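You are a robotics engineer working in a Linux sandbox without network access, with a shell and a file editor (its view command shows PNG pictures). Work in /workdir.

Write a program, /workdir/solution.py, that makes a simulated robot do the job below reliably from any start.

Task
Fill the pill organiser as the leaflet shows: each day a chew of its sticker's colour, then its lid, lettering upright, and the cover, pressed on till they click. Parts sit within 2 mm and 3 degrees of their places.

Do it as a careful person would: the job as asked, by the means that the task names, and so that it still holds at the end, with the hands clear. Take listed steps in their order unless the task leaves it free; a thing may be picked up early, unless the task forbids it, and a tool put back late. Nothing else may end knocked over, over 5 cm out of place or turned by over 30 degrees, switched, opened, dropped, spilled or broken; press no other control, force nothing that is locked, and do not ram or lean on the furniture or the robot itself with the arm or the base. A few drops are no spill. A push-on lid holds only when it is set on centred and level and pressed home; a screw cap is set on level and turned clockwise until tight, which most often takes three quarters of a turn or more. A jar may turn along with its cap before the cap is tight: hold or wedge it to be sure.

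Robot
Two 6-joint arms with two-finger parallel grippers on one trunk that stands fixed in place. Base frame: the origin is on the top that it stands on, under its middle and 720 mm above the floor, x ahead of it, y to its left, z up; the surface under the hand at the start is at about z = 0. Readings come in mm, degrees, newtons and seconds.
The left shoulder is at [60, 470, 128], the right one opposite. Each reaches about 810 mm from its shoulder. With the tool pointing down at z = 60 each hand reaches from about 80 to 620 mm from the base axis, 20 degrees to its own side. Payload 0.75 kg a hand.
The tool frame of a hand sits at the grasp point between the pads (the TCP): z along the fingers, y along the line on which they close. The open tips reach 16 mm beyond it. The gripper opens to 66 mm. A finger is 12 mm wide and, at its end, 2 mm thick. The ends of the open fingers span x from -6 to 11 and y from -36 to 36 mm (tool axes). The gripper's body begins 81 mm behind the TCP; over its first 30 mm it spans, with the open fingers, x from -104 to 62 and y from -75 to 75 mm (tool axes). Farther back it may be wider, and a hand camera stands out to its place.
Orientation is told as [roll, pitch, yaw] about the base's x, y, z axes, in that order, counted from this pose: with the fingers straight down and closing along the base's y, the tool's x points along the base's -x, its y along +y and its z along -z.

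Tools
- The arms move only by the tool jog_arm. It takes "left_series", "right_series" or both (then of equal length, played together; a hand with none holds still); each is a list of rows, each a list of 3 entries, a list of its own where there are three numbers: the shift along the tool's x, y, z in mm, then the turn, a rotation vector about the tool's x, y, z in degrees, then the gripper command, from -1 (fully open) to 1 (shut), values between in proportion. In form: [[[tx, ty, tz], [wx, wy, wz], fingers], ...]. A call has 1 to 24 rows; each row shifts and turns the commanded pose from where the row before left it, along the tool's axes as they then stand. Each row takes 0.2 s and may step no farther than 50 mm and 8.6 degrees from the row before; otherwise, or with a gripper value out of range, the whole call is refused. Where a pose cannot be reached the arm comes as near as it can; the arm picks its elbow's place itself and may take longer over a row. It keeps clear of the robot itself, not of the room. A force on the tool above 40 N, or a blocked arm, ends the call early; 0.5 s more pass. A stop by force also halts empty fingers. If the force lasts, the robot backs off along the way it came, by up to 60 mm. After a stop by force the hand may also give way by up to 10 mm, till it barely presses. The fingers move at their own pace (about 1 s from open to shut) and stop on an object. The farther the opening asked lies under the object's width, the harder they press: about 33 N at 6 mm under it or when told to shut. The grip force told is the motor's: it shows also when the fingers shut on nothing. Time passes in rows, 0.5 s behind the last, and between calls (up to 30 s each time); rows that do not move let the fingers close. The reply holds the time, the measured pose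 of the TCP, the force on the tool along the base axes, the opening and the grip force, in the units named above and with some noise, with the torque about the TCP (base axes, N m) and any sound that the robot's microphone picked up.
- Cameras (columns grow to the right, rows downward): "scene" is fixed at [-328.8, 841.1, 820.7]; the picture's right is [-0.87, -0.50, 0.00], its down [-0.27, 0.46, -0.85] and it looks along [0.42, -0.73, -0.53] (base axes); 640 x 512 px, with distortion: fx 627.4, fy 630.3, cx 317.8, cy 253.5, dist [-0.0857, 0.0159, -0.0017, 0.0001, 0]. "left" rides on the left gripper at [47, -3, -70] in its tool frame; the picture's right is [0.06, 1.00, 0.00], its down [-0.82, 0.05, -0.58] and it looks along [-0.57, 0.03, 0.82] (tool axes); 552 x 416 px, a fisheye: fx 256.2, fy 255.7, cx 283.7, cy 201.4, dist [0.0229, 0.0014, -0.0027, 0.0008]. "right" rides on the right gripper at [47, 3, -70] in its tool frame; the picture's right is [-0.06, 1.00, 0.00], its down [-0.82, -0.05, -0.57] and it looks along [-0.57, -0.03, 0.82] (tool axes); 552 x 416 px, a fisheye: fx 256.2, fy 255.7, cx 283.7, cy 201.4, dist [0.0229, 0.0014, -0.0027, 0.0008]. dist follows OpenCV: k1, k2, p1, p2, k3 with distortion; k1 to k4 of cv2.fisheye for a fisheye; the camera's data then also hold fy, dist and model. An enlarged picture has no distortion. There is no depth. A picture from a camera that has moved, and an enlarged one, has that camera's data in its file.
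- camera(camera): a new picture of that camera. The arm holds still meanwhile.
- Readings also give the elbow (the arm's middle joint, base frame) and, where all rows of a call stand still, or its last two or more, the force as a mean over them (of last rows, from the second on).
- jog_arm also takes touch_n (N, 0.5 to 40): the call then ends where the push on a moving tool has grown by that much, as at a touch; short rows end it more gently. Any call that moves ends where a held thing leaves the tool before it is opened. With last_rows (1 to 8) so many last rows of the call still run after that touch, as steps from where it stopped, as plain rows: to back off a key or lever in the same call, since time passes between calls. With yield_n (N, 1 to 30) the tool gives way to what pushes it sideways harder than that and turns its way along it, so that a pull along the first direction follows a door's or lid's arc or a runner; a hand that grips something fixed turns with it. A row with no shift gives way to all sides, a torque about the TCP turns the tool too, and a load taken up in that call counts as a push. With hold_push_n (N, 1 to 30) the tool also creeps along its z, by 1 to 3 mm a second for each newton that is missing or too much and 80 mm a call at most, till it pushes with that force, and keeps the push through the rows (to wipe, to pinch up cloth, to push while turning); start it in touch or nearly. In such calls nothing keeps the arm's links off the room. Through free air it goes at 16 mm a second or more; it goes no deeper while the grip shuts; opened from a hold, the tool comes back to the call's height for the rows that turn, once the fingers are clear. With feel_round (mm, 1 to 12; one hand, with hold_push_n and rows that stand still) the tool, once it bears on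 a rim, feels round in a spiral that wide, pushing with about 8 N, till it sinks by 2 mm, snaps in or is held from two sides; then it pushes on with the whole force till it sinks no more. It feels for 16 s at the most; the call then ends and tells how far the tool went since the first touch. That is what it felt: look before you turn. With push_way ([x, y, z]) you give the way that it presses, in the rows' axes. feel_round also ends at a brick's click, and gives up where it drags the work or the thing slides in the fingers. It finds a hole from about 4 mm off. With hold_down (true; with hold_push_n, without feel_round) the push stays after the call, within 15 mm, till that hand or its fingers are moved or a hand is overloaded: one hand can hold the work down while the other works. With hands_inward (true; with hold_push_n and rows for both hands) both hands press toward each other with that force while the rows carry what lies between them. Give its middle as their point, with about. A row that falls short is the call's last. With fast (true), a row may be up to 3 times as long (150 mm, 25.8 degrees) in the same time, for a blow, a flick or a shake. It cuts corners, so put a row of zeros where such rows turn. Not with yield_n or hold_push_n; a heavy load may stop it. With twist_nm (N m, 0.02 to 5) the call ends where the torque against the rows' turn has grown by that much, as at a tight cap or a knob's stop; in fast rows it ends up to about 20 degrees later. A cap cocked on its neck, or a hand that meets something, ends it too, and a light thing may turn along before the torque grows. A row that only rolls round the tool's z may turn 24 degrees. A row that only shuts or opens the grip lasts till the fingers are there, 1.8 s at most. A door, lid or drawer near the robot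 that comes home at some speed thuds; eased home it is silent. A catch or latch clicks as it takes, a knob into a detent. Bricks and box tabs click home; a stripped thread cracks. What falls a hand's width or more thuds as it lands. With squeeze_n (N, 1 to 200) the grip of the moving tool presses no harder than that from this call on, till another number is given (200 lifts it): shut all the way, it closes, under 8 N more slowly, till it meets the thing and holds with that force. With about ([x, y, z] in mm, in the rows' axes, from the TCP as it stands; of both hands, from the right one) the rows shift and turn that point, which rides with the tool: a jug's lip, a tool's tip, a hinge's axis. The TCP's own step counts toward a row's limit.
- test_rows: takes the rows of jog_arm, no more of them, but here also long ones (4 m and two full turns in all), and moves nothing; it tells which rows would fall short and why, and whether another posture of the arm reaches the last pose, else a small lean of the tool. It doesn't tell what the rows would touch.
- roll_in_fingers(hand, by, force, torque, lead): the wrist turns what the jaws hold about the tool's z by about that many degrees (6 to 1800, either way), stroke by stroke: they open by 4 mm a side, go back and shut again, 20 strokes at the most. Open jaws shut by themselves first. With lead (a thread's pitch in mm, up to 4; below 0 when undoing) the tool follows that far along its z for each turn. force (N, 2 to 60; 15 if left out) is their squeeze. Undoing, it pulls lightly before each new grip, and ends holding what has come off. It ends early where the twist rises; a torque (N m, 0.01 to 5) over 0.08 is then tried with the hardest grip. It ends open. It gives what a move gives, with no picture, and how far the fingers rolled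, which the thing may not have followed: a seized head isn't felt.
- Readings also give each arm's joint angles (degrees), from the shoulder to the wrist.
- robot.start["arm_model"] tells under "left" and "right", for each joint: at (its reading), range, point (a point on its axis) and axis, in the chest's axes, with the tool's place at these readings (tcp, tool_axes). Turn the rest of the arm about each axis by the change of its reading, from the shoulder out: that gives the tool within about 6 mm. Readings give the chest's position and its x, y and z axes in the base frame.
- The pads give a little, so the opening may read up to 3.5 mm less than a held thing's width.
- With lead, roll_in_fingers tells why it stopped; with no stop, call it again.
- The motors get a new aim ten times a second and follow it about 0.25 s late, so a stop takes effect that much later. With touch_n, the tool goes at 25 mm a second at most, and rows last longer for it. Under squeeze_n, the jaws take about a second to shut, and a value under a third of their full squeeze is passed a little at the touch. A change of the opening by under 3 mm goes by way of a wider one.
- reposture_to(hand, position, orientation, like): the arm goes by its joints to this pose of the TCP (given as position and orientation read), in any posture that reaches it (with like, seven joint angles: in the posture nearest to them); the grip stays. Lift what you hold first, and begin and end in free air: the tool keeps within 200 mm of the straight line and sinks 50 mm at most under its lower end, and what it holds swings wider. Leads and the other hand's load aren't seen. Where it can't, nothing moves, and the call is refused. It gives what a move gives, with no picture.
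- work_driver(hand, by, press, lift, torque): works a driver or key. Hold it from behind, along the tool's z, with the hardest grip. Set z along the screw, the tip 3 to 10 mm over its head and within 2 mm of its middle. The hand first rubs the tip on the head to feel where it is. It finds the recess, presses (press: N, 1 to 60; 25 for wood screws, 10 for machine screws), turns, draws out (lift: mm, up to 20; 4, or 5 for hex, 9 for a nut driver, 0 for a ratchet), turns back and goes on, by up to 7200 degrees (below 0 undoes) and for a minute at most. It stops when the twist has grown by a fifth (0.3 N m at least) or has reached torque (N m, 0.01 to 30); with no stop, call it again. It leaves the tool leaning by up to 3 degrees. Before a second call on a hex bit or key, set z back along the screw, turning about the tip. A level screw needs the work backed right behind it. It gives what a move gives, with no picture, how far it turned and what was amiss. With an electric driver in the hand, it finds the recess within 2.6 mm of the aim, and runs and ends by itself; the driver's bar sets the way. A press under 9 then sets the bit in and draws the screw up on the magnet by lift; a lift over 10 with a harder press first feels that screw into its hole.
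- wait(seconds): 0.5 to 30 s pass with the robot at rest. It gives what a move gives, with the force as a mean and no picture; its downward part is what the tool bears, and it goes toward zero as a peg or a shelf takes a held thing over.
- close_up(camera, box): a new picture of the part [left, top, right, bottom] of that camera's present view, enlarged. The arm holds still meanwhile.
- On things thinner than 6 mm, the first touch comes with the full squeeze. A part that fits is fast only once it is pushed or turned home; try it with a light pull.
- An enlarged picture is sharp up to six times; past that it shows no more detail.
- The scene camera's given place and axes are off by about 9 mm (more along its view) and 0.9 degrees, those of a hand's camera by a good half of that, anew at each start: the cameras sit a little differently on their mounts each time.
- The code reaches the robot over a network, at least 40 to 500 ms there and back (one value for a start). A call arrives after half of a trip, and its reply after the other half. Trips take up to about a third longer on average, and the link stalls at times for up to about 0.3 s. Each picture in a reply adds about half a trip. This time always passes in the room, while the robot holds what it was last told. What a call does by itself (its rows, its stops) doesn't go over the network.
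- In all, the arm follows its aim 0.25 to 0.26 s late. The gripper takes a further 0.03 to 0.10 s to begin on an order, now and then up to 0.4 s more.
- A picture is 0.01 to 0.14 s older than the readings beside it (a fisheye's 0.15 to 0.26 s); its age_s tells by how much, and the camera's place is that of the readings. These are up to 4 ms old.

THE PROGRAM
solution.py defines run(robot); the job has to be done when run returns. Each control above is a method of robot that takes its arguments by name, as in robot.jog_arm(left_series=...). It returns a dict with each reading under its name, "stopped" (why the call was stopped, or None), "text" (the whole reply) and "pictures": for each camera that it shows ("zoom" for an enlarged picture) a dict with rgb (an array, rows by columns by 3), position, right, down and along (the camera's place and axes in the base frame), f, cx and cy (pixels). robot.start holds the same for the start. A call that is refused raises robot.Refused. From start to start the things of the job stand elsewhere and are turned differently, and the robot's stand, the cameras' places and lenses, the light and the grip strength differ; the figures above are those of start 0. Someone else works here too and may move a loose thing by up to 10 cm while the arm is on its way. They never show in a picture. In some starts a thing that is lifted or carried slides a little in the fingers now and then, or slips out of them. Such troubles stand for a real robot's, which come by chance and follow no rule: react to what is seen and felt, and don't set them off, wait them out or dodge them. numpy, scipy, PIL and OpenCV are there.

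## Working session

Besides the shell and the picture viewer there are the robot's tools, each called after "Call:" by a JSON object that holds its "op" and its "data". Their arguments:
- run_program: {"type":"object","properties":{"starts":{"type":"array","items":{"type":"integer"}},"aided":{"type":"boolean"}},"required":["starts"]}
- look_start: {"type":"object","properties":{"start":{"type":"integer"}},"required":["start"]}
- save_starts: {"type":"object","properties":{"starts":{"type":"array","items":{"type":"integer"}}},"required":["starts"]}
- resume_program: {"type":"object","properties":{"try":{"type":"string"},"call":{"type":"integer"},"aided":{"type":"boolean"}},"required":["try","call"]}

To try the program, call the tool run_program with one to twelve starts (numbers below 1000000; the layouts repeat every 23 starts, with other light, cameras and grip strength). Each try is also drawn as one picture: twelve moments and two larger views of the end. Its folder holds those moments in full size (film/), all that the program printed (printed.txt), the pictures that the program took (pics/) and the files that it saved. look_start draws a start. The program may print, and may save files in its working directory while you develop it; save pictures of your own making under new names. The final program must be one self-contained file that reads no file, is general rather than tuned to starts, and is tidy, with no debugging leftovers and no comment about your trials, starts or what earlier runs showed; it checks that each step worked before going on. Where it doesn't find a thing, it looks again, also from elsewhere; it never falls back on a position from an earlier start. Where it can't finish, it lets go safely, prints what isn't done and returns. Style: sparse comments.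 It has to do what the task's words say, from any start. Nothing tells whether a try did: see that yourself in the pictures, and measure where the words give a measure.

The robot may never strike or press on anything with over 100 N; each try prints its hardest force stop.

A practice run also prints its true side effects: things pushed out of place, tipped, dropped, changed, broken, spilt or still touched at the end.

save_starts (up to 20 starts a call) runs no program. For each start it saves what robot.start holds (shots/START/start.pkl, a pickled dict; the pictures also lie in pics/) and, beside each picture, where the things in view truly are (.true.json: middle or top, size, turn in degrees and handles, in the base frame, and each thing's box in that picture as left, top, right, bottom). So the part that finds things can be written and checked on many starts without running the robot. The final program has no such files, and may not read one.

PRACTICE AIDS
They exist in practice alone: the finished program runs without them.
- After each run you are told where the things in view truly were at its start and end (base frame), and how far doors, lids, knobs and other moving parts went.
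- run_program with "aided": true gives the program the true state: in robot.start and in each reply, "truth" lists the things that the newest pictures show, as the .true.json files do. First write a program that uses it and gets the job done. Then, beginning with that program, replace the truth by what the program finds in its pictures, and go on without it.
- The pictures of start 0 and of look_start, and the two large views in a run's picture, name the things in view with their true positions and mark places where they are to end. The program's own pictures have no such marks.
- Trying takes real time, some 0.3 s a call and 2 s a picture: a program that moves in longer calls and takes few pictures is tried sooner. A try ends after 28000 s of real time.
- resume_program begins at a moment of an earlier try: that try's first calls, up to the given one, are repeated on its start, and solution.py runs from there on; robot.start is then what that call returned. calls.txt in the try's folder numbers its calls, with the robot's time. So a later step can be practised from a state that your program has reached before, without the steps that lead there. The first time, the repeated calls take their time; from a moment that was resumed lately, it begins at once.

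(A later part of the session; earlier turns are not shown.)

```bash
cd /workdir && ls -la . src tmp runs && cat src/10_geom.py src/20_shapes.py
```

```text
.:
total 36
drwxr-xr-x  8 agent agent 4096 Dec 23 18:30 .
drwxr-xr-x 22 root  root  4096 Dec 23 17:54 ..
drwxr-xr-x  2 agent agent 4096 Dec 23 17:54 pics
drwxr-xr-x  8 agent agent 4096 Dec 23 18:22 runs
drwxr-xr-x 30 agent agent 4096 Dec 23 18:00 shots
-rw-r--r--  1 agent agent 3782 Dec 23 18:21 solution.py
drwxr-xr-x  2 agent agent 4096 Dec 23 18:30 src
drwxr-xr-x  3 agent agent 4096 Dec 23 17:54 start0
drwxr-xr-x  2 agent agent 4096 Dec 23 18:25 tmp

runs:
total 32
drwxr-xr-x 8 agent agent 4096 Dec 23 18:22 .
drwxr-xr-x 8 agent agent 4096 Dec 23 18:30 ..
drwxr-xr-x 3 agent agent 4096 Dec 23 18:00 003_start6
drwxr-xr-x 4 agent agent 4096 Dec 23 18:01 004_start14
drwxr-xr-x 4 agent agent 4096 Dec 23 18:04 005_start14
drwxr-xr-x 4 agent agent 4096 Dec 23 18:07 006_start1
drwxr-xr-x 4 agent agent 4096 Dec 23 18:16 007_start3
drwxr-xr-x 4 agent agent 4096 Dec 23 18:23 008_start11

src:
total 40
drwxr-xr-x 2 agent agent  4096 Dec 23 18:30 .
drwxr-xr-x 8 agent agent  4096 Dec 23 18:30 ..
-rw-r--r-- 1 agent agent  1901 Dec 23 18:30 10_geom.py
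-rw-r--r-- 1 agent agent  5777 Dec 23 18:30 20_shapes.py
-rw-r--r-- 1 agent agent  6588 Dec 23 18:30 30_eye.py
-rw-r--r-- 1 agent agent 11053 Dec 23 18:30 40_arm.py

tmp:
total 12368
drwxr-xr-x 2 agent agent    4096 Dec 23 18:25 .
drwxr-xr-x 8 agent agent    4096 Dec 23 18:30 ..
-rw-r--r-- 1 agent agent 1943673 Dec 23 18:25 a.png
-rw-r--r-- 1 agent agent 1759623 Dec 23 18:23 b.png
-rw-r--r-- 1 agent agent    1024 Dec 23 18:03 base0.py
-rw-r--r-- 1 agent agent    1140 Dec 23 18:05 boxpnp.py
-rw-r--r-- 1 agent agent  223858 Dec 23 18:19 cal1.pkl
-rw-r--r-- 1 agent agent    1162 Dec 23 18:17 cal1.py
-rw-r--r-- 1 agent agent    1772 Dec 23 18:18 cal2.py
-rw-r--r-- 1 agent agent   60636 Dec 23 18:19 cal3.pkl
-rw-r--r-- 1 agent agent    1858 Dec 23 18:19 cal3.py
-rw-r--r-- 1 agent agent    1022 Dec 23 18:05 cam.py
-rw-r--r-- 1 agent agent    3903 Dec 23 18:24 fing.py
-rw-r--r-- 1 agent agent     745 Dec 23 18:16 fric.py
-rw-r--r-- 1 agent agent     439 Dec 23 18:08 geo1.pkl
-rw-r--r-- 1 agent agent    3390 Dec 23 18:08 geo1.py
-rw-r--r-- 1 agent agent     599 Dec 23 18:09 geo2.pkl
-rw-r--r-- 1 agent agent    4148 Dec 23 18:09 geo2.py
-rw-r--r-- 1 agent agent    1220 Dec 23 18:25 geo3.py
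-rw-r--r-- 1 agent agent    1024 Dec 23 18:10 kin.py
-rw-r--r-- 1 agent agent     696 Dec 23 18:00 mont.py
-rw-r--r-- 1 agent agent 4537907 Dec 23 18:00 scene0.png
-rw-r--r-- 1 agent agent 4045405 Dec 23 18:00 scene1.png
-rw-r--r-- 1 agent agent    5292 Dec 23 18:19 trk.py
-rw-r--r-- 1 agent agent    1091 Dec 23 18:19 zf.py
"""Fills the weekly pill organiser: a chew for each day, the seven lids, then the clear cover.

Lengths are in mm, angles in radians, poses are 4 x 4 matrices. Every part is found with the hand
cameras and placed by comparing it with the organiser in one and the same picture.
"""
import itertools

import cv2
import numpy as np
from scipy import ndimage
from scipy.spatial.transform import Rotation

DEG = np.pi / 180
DOWN = np.diag([-1.0, 1.0, -1.0])
DAYS = ["Monday", "Tuesday", "Wednesday", "Thursday", "Friday", "Saturday", "Sunday"]


class Trouble(Exception):
    """A step did not work out."""


# ---------------------------------------------------------------- poses

def turn(vector):
    return cv2.Rodrigues(np.array(vector, float))[0]


def pose(place=(0, 0, 0), axes=None):
    T = np.eye(4)
    T[:3, 3] = place
    if axes is not None:
        T[:3, :3] = axes
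    return T


def flat(x, y, z=0.0, yaw=0.0):
    return pose((x, y, z), turn((0, 0, yaw)))


def inv(T):
    return pose(-T[:3, :3].T @ T[:3, 3], T[:3, :3].T)


def apply(T, points):
    return np.asarray(points, float) @ T[:3, :3].T + T[:3, 3]


def step(v):
    return pose(v[:3], turn(v[3:]))


def unstep(T):
    return np.r_[T[:3, 3], Rotation.from_matrix(T[:3, :3]).as_rotvec()]


def raised(T, height):
    return pose((0, 0, height)) @ T


def heading(T):
    return np.arctan2(T[1, 0] - T[0, 1], T[0, 0] + T[1, 1])


def levelled(T):
    return flat(*T[:3, 3], heading(T))


def wrap(angle, period=2 * np.pi):
    return (angle + period / 2) % period - period / 2


def unit(v):
    return v / (np.linalg.norm(v, axis=-1, keepdims=True) + 1e-12)


def square_up(axes):
    u, _, v = np.linalg.svd(np.array(axes, float).T)
    return u @ v


def spread(shift, angle):
    """Standard deviations of a pose, given in mm and degrees."""
    return np.r_[np.broadcast_to(shift, 3), np.broadcast_to(angle, 3) * DEG]


# ---------------------------------------------------------------- shapes
# An edge point is a row of: place (3), tangent (3), outward normal (3), sign of the outward step
# in brightness, weight, channel. A solid is six planes (outward normal, distance).

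BRIGHT, TINT = 0, 1
TIP = np.array([4.2, 0.0, 16.0])
CELL_X, PITCH, FLOOR, RIM, SHOULDER = 12.0, 36.0, 10.0, 35.0, 23.0
CHEW_TOP, PLUG, LID_TOP, COVER_TOP = 14.0, 6.0, 14.0, 25.0


def cell_y(day):
    return (3 - day) * PITCH


def sticker(day):
    return np.array([-29.6, cell_y(day) - 11.5, 17.0])


def lid_seat(day):
    return flat(CELL_X, cell_y(day), RIM - PLUG, -np.pi / 2)


def block(x0, x1, y0, y1, z0, z1):
    return np.c_[np.vstack([np.eye(3), -np.eye(3)]), [x1, y1, z1, -x0, -y0, -z0]][None]


def carried(T, solids, grow=0.0):
    normal = solids[..., :3] @ T[:3, :3].T
    return np.concatenate([normal, (solids[..., 3] + normal @ T[:3, 3] + grow)[..., None]], -1)


def hidden(points, eye, solids):
    way = (eye - points) @ solids[..., :3].transpose(0, 2, 1)
    room = solids[:, None, :, 3] - points @ solids[..., :3].transpose(0, 2, 1)
    at = room / np.where(np.abs(way) < 1e-9, 1e-9, way)
    enter = np.where(way < -1e-9, at, 0).max(-1).clip(0)
    leave = np.where(way >= -1e-9, at, 1).min(-1).clip(None, 1)
    return (leave > enter).any(0)


def line(a, b, out, gap, trim=1.5):
    a, b = np.array(a, float), np.array(b, float)
    length = np.linalg.norm(b - a)
    along = (b - a) / length
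    at = np.linspace(trim, length - trim, max(2, int(length / gap)))
    return np.c_[a + at[:, None] * along, np.tile(np.r_[along, out], (len(at), 1))]


def frame(x0, x1, y0, y1, z, gap, trim=1.5):
    return np.vstack([line((x0, y0, z), (x1, y0, z), (0, -1, 0), gap, trim),
                      line((x1, y0, z), (x1, y1, z), (1, 0, 0), gap, trim),
                      line((x0, y1, z), (x1, y1, z), (0, 1, 0), gap, trim),
                      line((x0, y0, z), (x0, y1, z), (-1, 0, 0), gap, trim)])


def tagged(edges, sign, weight=1.0, channel=BRIGHT):
    return np.c_[edges, np.tile([sign, weight, channel], (len(edges), 1))]


def facing_away(edges, eye):
    return edges[((eye - edges[:, :3]) * edges[:, 6:9]).sum(1) < 0]


def outline(half, z0, z1, radius, eye, gap):
    """The silhouette of a box with rounded edges, as seen from the eye."""
    core = np.r_[half, (z1 - z0) / 2] - radius
    middle = np.array([0, 0, (z0 + z1) / 2])
    found = [np.zeros((0, 9))]
    for k, a, b in itertools.product(range(3), (1, -1), (1, -1)):
        along, one, two = np.eye(3)[k], a * np.eye(3)[k - 1], b * np.eye(3)[k - 2]
        corner = middle + (one + two) * core
        view = eye - corner
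        view -= along * (view @ along)
        side, sine = unit(np.cross(along, view)), radius / np.linalg.norm(view)
        for way in (side, -side):
            out = way * np.sqrt(1 - sine ** 2) + unit(view) * sine
            if out @ one >= 0 and out @ two >= 0:
                at = corner + radius * out
                found.append(line(at - along * core, at + along * core, out, gap, 0.5))
    return np.vstack(found)


def finger_edges(gap):
    found = []
    for side in (1, -1):
        mirror, y = np.array([1, side, 1]), gap / 2 - 0.1
        for start, way, length, out in (((9.2, y + 1.7, 16), (0.2, 0.444, -1), 38, (1, 0, 0)),
                                        ((9.2, y, 16), (-1, 0, 0), 10, (0, -1, 0)),
                                        ((-0.8, y, 16), (-0.358, 0.1, -1), 48, (0, -1, 0))):
            a = np.array(start) * mirror
            found.append(line(a, a + length * np.array(way) * mirror, np.array(out) * mirror, 1.5))
    return tagged(np.vstack(found), 1)


def finger_solids(gap):
    y = gap / 2
    planes = np.array([(1, 0, 0.2, 12.4), (-1, 0, 0.358, 6.5), (0, 1, 0.444, y + 8.8),
                       (0, -1, -0.1, -y - 1.6), (0, 0, 1, 16), (0, 0, -1, 40)])
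    planes /= np.linalg.norm(planes[:, :3], axis=1)[:, None]
    one = np.vstack([planes[None], block(-28, 29, y + 5, y + 26, -85, -34)])
    return np.vstack([one, one * [1, -1, 1, 1]])


ORGANISER = np.vstack([block(-47, 47, -139, 139, 0, 15), block(-16, 40, -132, 132, 0, SHOULDER),
                       block(-12, 36, -128, 128, 0, RIM)])
CHEW = block(-9, 9, -9, 9, 0, CHEW_TOP)
LID = np.vstack([block(-17, 17, -24, 24, PLUG, LID_TOP), block(-15.6, 15.6, -19.6, 19.6, 0, PLUG)])
COVER = block(-28, 28, -132, 132, 0, COVER_TOP)


def organiser_edges(eye):
    angle = np.arange(20) * np.pi / 10
    ring = np.c_[np.cos(angle), np.sin(angle), 0 * angle]
    found = []
    for day in range(7):
        found.append(tagged(frame(-8, 32, cell_y(day) - 16, cell_y(day) + 16, RIM, 2.5), 1))
        found.append(tagged(np.c_[sticker(day) + 4.72 * ring, np.cross([0, 0, 1], ring), ring], 1))
    strip, shoulder = frame(-40, -16, -132, 132, 16, 3), frame(-16, 40, -132, 132, SHOULDER, 3)
    found += [tagged(frame(-12, 36, -128, 128, RIM, 3), -1, 0.4),
              tagged(facing_away(strip[strip[:, 6] < 1], eye), -1, 0.5),
              tagged(facing_away(shoulder[shoulder[:, 6] > -1], eye), -1, 0.5),
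              tagged(facing_away(frame(-47, 47, -139, 139, 15, 4), eye), 1, 0.2)]
    edges = np.vstack(found)
    return edges[~hidden(edges[:, :3], eye, carried(np.eye(4), ORGANISER, -0.1))]


def chew_edges(eye):
    return tagged(outline((9, 9), 0, CHEW_TOP, 2.0, eye, 0.7), -1, 1, TINT)


def lid_edges(eye):
    cap = outline((17, 24), PLUG, LID_TOP, 1.2, eye, 1.2)
    beyond = unit(cap[:, :3] - eye) * 30 + cap[:, :3]
    cap = cap[~hidden(beyond, eye, LID[1:])]
    edges = tagged(cap, -1, 1, TINT)
    edges[edges[:, 2] < LID_TOP - 2, 10] = 0.4
    bar = frame(-10, 10, -21, -18, LID_TOP + 0.6, 1.0, 0.7)
    return np.vstack([edges, tagged(bar, 1, 0.7, TINT)])
```

```bash
cd /workdir && cat src/30_eye.py src/40_arm.py
```

```text
# ---------------------------------------------------------------- pictures

def sample(image, at):
    at = at.astype(np.float32)
    return cv2.remap(image, at[..., 0], at[..., 1], cv2.INTER_LINEAR, borderMode=cv2.BORDER_REPLICATE)


class Eye:
    """A picture with its lens, the camera's place and the solids that block its view."""

    def __init__(self, picture):
        self.rgb = np.asarray(picture["rgb"], np.float32)
        self.soft = cv2.GaussianBlur(self.rgb, (0, 0), 0.9)
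        self.size = np.array(self.rgb.shape[1::-1])
        self.focal = np.array([picture["f"], picture.get("fy", picture["f"])])
        self.centre = np.array([picture["cx"], picture["cy"]]) - 0.5
        self.model, self.dist = picture.get("model"), picture.get("dist")
        self.place = pose(picture["position"], square_up([picture[k] for k in ("right", "down", "along")]))
        self.blockers = np.zeros((0, 6, 4))

    def project(self, X):
        k = self.dist
        if self.model == "fisheye":
            r = np.hypot(X[..., 0], X[..., 1]) + 1e-9
            t = np.arctan2(r, X[..., 2])
            t = t * (1 + k[0] * t ** 2 + k[1] * t ** 4 + k[2] * t ** 6 + k[3] * t ** 8)
            return X[..., :2] * (t / r)[..., None] * self.focal + self.centre
        a = X[..., :2] / np.maximum(X[..., 2:], 1e-3)
        if self.model:
            r2 = np.minimum((a ** 2).sum(-1, keepdims=True), 1.5)
            a = a * (1 + k[0] * r2 + k[1] * r2 ** 2)
        return a * self.focal + self.centre

    def shows(self, X, margin=4):
        at = self.project(X)
        inside = (at > margin).all(-1) & (at < self.size - 1 - margin).all(-1)
        return inside & (X[..., 2] > 0.5 * np.linalg.norm(X, axis=-1))

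    def tint(self, colour, ground):
        """How far each pixel leans from the ground's hue toward the colour, whatever the shade."""
        ground = unit(np.asarray(ground, float))
        way = unit(colour - (colour @ ground) * ground)
        lean = self.soft @ way / (np.linalg.norm(self.soft, axis=2) + 12)
        return (150 * lean / (unit(colour) @ way) + 40).clip(0, 255).astype(np.float32)


class Fit:
    """Moves a shape till its edges lie on those of a picture. Poses are in the camera's frame."""

    def __init__(self, eye, shape, guess, sigma, reach, pivot=(0, 0, 0), tint=None, blockers=None):
        self.eye, self.shape, self.pivot = eye, shape, np.array(pivot, float)
        self.images = [np.ascontiguousarray(eye.soft[..., 1]), tint]
        self.blockers = eye.blockers if blockers is None else blockers
        self.pose, self.info, self.share, self.count = guess, np.zeros((6, 6)), 0.0, 0
        self.scale = eye.focal[0] / np.linalg.norm(apply(guess, pivot))
        prior, v, about = np.diag(1 / np.square(sigma)), np.zeros(6), pose(pivot)
        first = int(np.clip(reach * self.scale, 4, 60))
        for stage, span in enumerate([first] + [s for s in (16, 8) if s < 0.7 * first] + [5, 3, 3]):
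            edges, seen, normal, weight, shift = self.search(span, stage == 0)
            if (weight > 0).sum() < 8:
                self.share, self.count = 0.0, 0
                return
            width = max(0.5, 0.15 * span)
            for k in range(6):
                miss, slope = self.misses(edges, seen, normal)
                odd = (miss - shift) / (2 * width) if k == 0 else miss / width
                w = weight / (1 + odd ** 2) ** 2
                self.info = (slope.T * w) @ slope
                v = v + np.linalg.solve(self.info + prior, slope.T @ (w * miss) - prior @ v)
                self.pose = guess @ about @ step(v) @ inv(about)
        self.edges, self.agree = edges, (weight > 0) & (np.abs(miss) < max(1.0, 0.25 * self.scale))
        self.count, self.share = int(self.agree.sum()), np.average(self.agree, weights=edges[:, 10])

    def misses(self, edges, seen, normal):
        X = apply(self.pose, edges[:, :3])
        at = self.eye.project(X)
        pull = np.stack([((self.eye.project(X + 0.01 * axis) - at) * normal).sum(1) * 100
                         for axis in self.pose[:3, :3].T], 1)
        return ((seen - at) * normal).sum(1), np.c_[pull, np.cross(edges[:, :3] - self.pivot, pull)]

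    def search(self, span, coarse):
        eye, R = self.eye, self.pose[:3, :3]
        edges = self.shape(inv(self.pose)[:3, 3])
        X = apply(self.pose, edges[:, :3])
        keep = eye.shows(X) & ~hidden(X, np.zeros(3), self.blockers)
        edges, X = edges[keep], X[keep]
        if len(edges) < 8:
            return edges, None, None, np.zeros(0), None
        at = eye.project(X)
        along = unit(eye.project(X + 0.1 * edges[:, 3:6] @ R.T) - at)
        normal = along[:, ::-1] * [1, -1]
        normal *= np.sign(((eye.project(X + 0.1 * edges[:, 6:9] @ R.T) - at) * normal).sum(1) + 1e-12)[:, None]
        offsets = np.arange(-span - 1, span + 1.1, 0.5)
        profile = np.zeros((len(edges), len(offsets)), np.float32)
        for channel, image in enumerate(self.images):
            rows = edges[:, 11] == channel
            if rows.any():
                across = at[rows, None] + offsets[:, None] * normal[rows, None]
                profile[rows] = np.mean([sample(image, across + a * along[rows, None]) for a in (-1.5, 0, 1.5)], 0)
        rise = (profile[:, 3:-1] - profile[:, 1:-3]) * edges[:, 9:10]
        contrast = 4 * rise / (profile[:, 4:] + profile[:, :-4] + 20)
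        score, offsets, rows = np.sqrt(contrast.clip(0, 0.4)), offsets[2:-2], np.arange(len(edges))
        shift, width = np.zeros(len(edges)), 0.7 * span
        if coarse:
            grid = np.stack(np.meshgrid(*[np.linspace(-span, span, min(2 * span + 1, 49))] * 2), -1).reshape(-1, 2)
            grid = grid[np.hypot(*grid.T) <= span]
            column = np.rint(2 * (grid @ normal.T + span)).astype(int).clip(0, len(offsets) - 1)
            votes = ndimage.gaussian_filter1d(score, 1.5 + 0.1 * span, axis=1)[rows, column] @ edges[:, 10]
            shift, width = normal @ grid[votes.argmax()], 2.5 + 0.15 * span
        peak = (rise[:, 1:-1] >= rise[:, :-2]) & (rise[:, 1:-1] > rise[:, 2:]) & (contrast[:, 1:-1] > 0.03)
        merit = peak * score[:, 1:-1] * np.exp(-0.5 * ((offsets[1:-1] - shift[:, None]) / width) ** 2)
        best = merit.argmax(1) + 1
        a, b, c = (rise[rows, best + k] for k in (-1, 0, 1))
        found = offsets[best] + (0.25 * (a - c) / np.minimum(a - 2 * b + c, -1e-6)).clip(-0.5, 0.5)
        weight = (merit.max(1) > 0.02) * edges[:, 10] * (contrast[rows, best] / 0.15).clip(0, 1)
        return edges, at + found[:, None] * normal, normal, weight, shift


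# ---------------------------------------------------------------- arms

JOINTS = [0, 1, 3, 4, 5, 6]
FRICTION = np.array([0.13, 0.55, 0.22, 0.14, 0.12, 0.17]) * DEG
# What is learnt of an arm: joint offsets, sag of four joints, errors of the camera's mount and of the foot.
ARM_DOUBT = np.r_[np.array([1.2, 1.2, 1.5, 2, 2, 2]) * DEG, [0.002, 0.003, 0.01, 0.01],
                  spread(0.5, 0.3), spread(1.5, 0.15)]


class Arm:
    def __init__(self, robot, side):
        self.robot, self.side = robot, side
        start = robot.start
        model, chest = start["arm_model"][side], pose(start["chest position"], square_up(start["chest axes"]))
        self.zero = np.radians(model["at"])[JOINTS]
        self.limits = np.radians(model["range"])[JOINTS]
        self.points = apply(chest, model["point"])[JOINTS]
        self.axes = unit(np.array(model["axis"])[JOINTS] @ chest[:3, :3].T)
        self.tool = chest @ pose(model["tcp"], square_up(model["tool_axes"]))
        self.shoulder = self.points[1]
        self.errors = np.zeros(len(ARM_DOUBT))
        self.lag = np.zeros(6)
        self.opening = 66.0
        self.read(start)
        self.mount = inv(self.chain(self.q)[0]) @ Eye(start["pictures"][side]).place
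        self.lens = Eye(start["pictures"][side])

    def chain(self, q):
        """The tool's pose for these joint angles, and each joint's axis and place."""
        R, t, axes, points = np.eye(3), np.zeros(3), [], []
        for axis, point, angle in zip(self.axes, self.points, q - self.zero):
            axes.append(R @ axis)
            points.append(R @ point + t)
            r = turn(axis * angle)
            t, R = t + R @ (point - r @ point), R @ r
        return pose(t, R) @ self.tool, np.array(axes), np.array(points)

    def true(self, q, errors=None):
        """Where the hand really is when the joints read q."""
        errors = self.errors if errors is None else errors
        T, axes, points = self.chain(q)
        weights = [(2, 6, points[1:3].mean(0)), (3, 8, points[2:5:2].mean(0)), (5, 10, (points[4] + T[:3, 3]) / 2)]
        load = np.zeros(6)
        for joints, newtons, at in weights:
            arm = at - points[:joints]
            load[:joints] += newtons / 1000 * (arm[:, 0] * axes[:joints, 1] - arm[:, 1] * axes[:joints, 0])
        return step(errors[16:]) @ self.chain(q + errors[:6] + np.r_[0, errors[6:10], 0] * load)[0]

    def jacobian(self, q, point):
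        _, axes, points = self.chain(q)
        return np.vstack([np.cross(axes, point - points).T, axes.T])

    def solve(self, target, q, model=None):
        """Joint readings near q that put the hand at the target, or None."""
        q = np.array(q)
        for _ in range(25):
            T = (model or self.true)(q)
            miss = np.r_[target[:3, 3] - T[:3, 3], unstep(target @ inv(T))[3:]]
            if np.abs(miss * [1, 1, 1, 200, 200, 200]).max() < 0.02:
                return q
            change = np.linalg.solve(self.jacobian(q, T[:3, 3]) + 1e-9 * np.eye(6), miss)
            q += change * min(1, 0.35 / np.abs(change).max())
            q[2] = max(q[2], 0.01)
        return None

    def posture(self, target, elbow=12 * DEG):
        """The elbow-up posture for a pose, or None where it is out of reach."""
        wrist = apply(target, (0, 0, -200)) - self.shoulder
        if np.linalg.norm(wrist) > 625:
            return None
        bend = 2 * np.arccos(min(np.linalg.norm(wrist) / 606, 0.97))
        rise = np.arctan2(wrist[2], np.hypot(*wrist[:2]))
        swing = np.arctan2(wrist[1], wrist[0]) * np.sign(self.axes[0, 2])
        q = np.array([swing, 79 * DEG - rise - bend / 2, bend, 0, np.pi / 2 + rise - bend / 2, 0])
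        rest = inv(self.chain(q)[0]) @ target
        q[5] = heading(rest) * np.sign(self.axes[5] @ self.tool[:3, 2])
        q = self.solve(target, q)
        if q is None:
            return None
        q[5] = wrap(q[5])
        inside = (q > self.limits[:, 0] + 4 * DEG).all() and (q < self.limits[:, 1] - 4 * DEG).all()
        return q if inside and q[2] > elbow and abs(q[3]) < 80 * DEG else None

    def read(self, reply):
        self.reply, name = reply, self.side + "_"
        told = pose(reply[name + "position"],
                    Rotation.from_euler("xyz", reply[name + "orientation"], degrees=True).as_matrix() @ DOWN)
        self.q = self.refined(told, np.radians(reply[name + "joint angles"])[JOINTS])
        self.gap = reply[name + "finger_gap"]

    def refined(self, told, q):
        """Joint angles made finer by the told pose, which has more digits."""
        T = self.chain(q)[0]
        weight = 1 / spread(0.07, 0.04)
        J = self.jacobian(q, T[:3, 3]) * weight[:, None]
        miss = np.r_[told[:3, 3] - T[:3, 3], unstep(told @ inv(T))[3:]] * weight
        return q + np.linalg.solve(J.T @ J + np.eye(6) / (0.3 * DEG) ** 2, J.T @ miss)

    @property
    def hand(self):
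        return self.true(self.q)

    def camera(self, q=None, errors=None):
        errors = self.errors if errors is None else errors
        return self.true(self.q if q is None else q, errors) @ self.mount @ step(errors[10:16])

    def rows(self, commands):
        poses = [self.chain(q)[0] for q in [self.q + self.lag] + commands]
        steps = [unstep(inv(a) @ b) for a, b in zip(poses, poses[1:])]
        return [[v[:3].tolist(), np.degrees(v[3:]).tolist(), 1 - self.opening / 33] for v in steps]

    def jog(self, rows, **options):
        reply = self.robot.jog_arm(**{self.side + "_series": rows}, **options)
        self.read(reply)
        return reply

    def follow(self, path, **options):
        """Plays joint angles; each joint is led by its friction in the way it goes."""
        for first in range(0, len(path), 24):
            part, commands = path[first:first + 24], []
            start, last, lead = self.q, self.q, self.lag
            for q in part:
                way = np.abs(q - last) > 0.03 * DEG
                lead, last = np.where(way, np.sign(q - last) * FRICTION, lead), np.where(way, q, last)
                commands.append(last + lead)
            reply = self.jog(self.rows(commands), **options)
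            if reply["stopped"]:
                self.lag = np.zeros(6)
                return reply
            self.lag = np.clip(commands[-1] - self.q, -FRICTION, FRICTION)
            slid = (self.q - start) * np.sign(lead) > 0.12 * DEG
            self.lag = np.where(slid, lead, self.lag)
        return reply

    def straight(self, q, target, stride):
        start = self.true(q)
        swing = unstep(inv(start) @ target)[3:]
        count = int(max(np.linalg.norm(target[:3, 3] - start[:3, 3]) / stride, np.linalg.norm(swing) / (6 * DEG))) + 1
        path = []
        for share in np.arange(1, count + 1) / count:
            q = self.solve(pose(start[:3, 3] + share * (target[:3, 3] - start[:3, 3]),
                                start[:3, :3] @ turn(swing * share)), q)
            if q is None:
                raise Trouble(f"the {self.side} arm does not reach")
            path.append(q)
        return self.dense([self.q if not path else path[0]] + path)[0:] if False else path

    def sweep(self, q, goal):
        """A way by the joints, in strides that the rows allow."""
        poses = [self.chain(q + (goal - q) * s)[0] for s in np.linspace(0, 1, 9)]
        steps = np.array([unstep(inv(a) @ b) for a, b in zip(poses, poses[1:])])
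        count = int(8 * max(np.linalg.norm(steps[:, :3], axis=1).max() / 36,
                            np.linalg.norm(steps[:, 3:], axis=1).max() / (7.2 * DEG))) + 1
        return [q + (goal - q) * k / count for k in range(1, count + 1)]

    def run(self, path):
        reply = self.follow(path)
        if reply["stopped"]:
            raise Trouble(f"the {self.side} arm was stopped: {reply['stopped']}")

    def move(self, target, stride=20):
        self.run(self.straight(self.q, target, stride))

    def route(self, target, height):
        """Up to the tips' travelling height, across, and down to the target."""
        goal = self.posture(target, 4 * DEG)
        if goal is None:
            raise Trouble(f"the {self.side} arm does not reach")
        start, end = self.ascent(self.q, height), self.ascent(goal, height)
        return start[1:] + self.sweep(start[-1], end[-1]) + end[-2::-1]

    def ascent(self, q, height):
        """Rises; at full stretch the hand also draws in toward the shoulder."""
        path = [q]
        while (lack := height - apply(T := self.true(path[-1]), TIP)[2]) > 1:
            inward = unit(np.r_[(self.shoulder - T[:3, 3])[:2], 0])
            for pull in (0, 6, 12, 20):
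                q = self.solve(pose(inward * pull + (0, 0, min(lack, 24))) @ T, path[-1])
                if q is not None and q[2] > min(14 * DEG, path[-1][2] - DEG) and abs(q[2] - path[-1][2]) < 15 * DEG:
                    break
            else:
                break
            path.append(q)
        return path

    def travel(self, target, height=85):
        self.run(self.route(target, height))

    def settle(self, target, point=TIP, within=0.4, lever=30, tries=8):
        """Nudges the joints till the point of the hand is at its place in the target pose."""
        weight = np.r_[1, 1, 0.7, lever, lever, lever]
        for k in range(tries + 1):
            hand = self.hand
            at = apply(hand, point)
            miss = np.r_[apply(target, point) - at, unstep(target @ inv(hand))[3:]] * weight
            if np.linalg.norm(miss) < within or k == tries:
                return np.linalg.norm(miss)
            J = self.jacobian(self.q, at) * weight[:, None]
            change = np.linalg.solve(J.T @ J + 6 ** 2 * np.eye(6), J.T @ miss)
            reach = np.abs(J @ change / weight * [1, 1, 1, 250, 250, 250]).max()
            self.run([self.q + change * min(0.85, 15 / reach)])

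    def fingers(self, opening, squeeze=None):
        self.opening = float(np.clip(opening, 0, 66))
        options = {} if squeeze is None else {"squeeze_n": squeeze}
        return self.jog([[[0, 0, 0], [0, 0, 0], 1 - self.opening / 33]] * 2, **options)

    def look(self, points=None):
        """A picture from the hand's camera, enlarged to the given points if there are any."""
        if points is None:
            eye = Eye(self.robot.camera(camera=self.side)["pictures"][self.side])
        else:
            at = self.lens.project(apply(inv(self.camera()), points))
            low, high = np.maximum(at.min(0), (60, 0)), np.minimum(at.max(0), self.lens.size - (60, 0))
            half = np.clip((high - low).max() / 2, 45, 150)
            middle = np.clip((low + high) / 2, half, self.lens.size - half)
            box = [int(v) for v in np.r_[middle - half, middle + half]]
            eye = Eye(self.robot.close_up(camera=self.side, box=box)["pictures"]["zoom"])
        eye.q = self.q = self.refined(eye.place @ inv(self.mount_told), self.q)
        eye.place = self.camera()
        eye.blockers = carried(inv(eye.place) @ self.hand, finger_solids(self.gap), 0.7)
        return eye
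```

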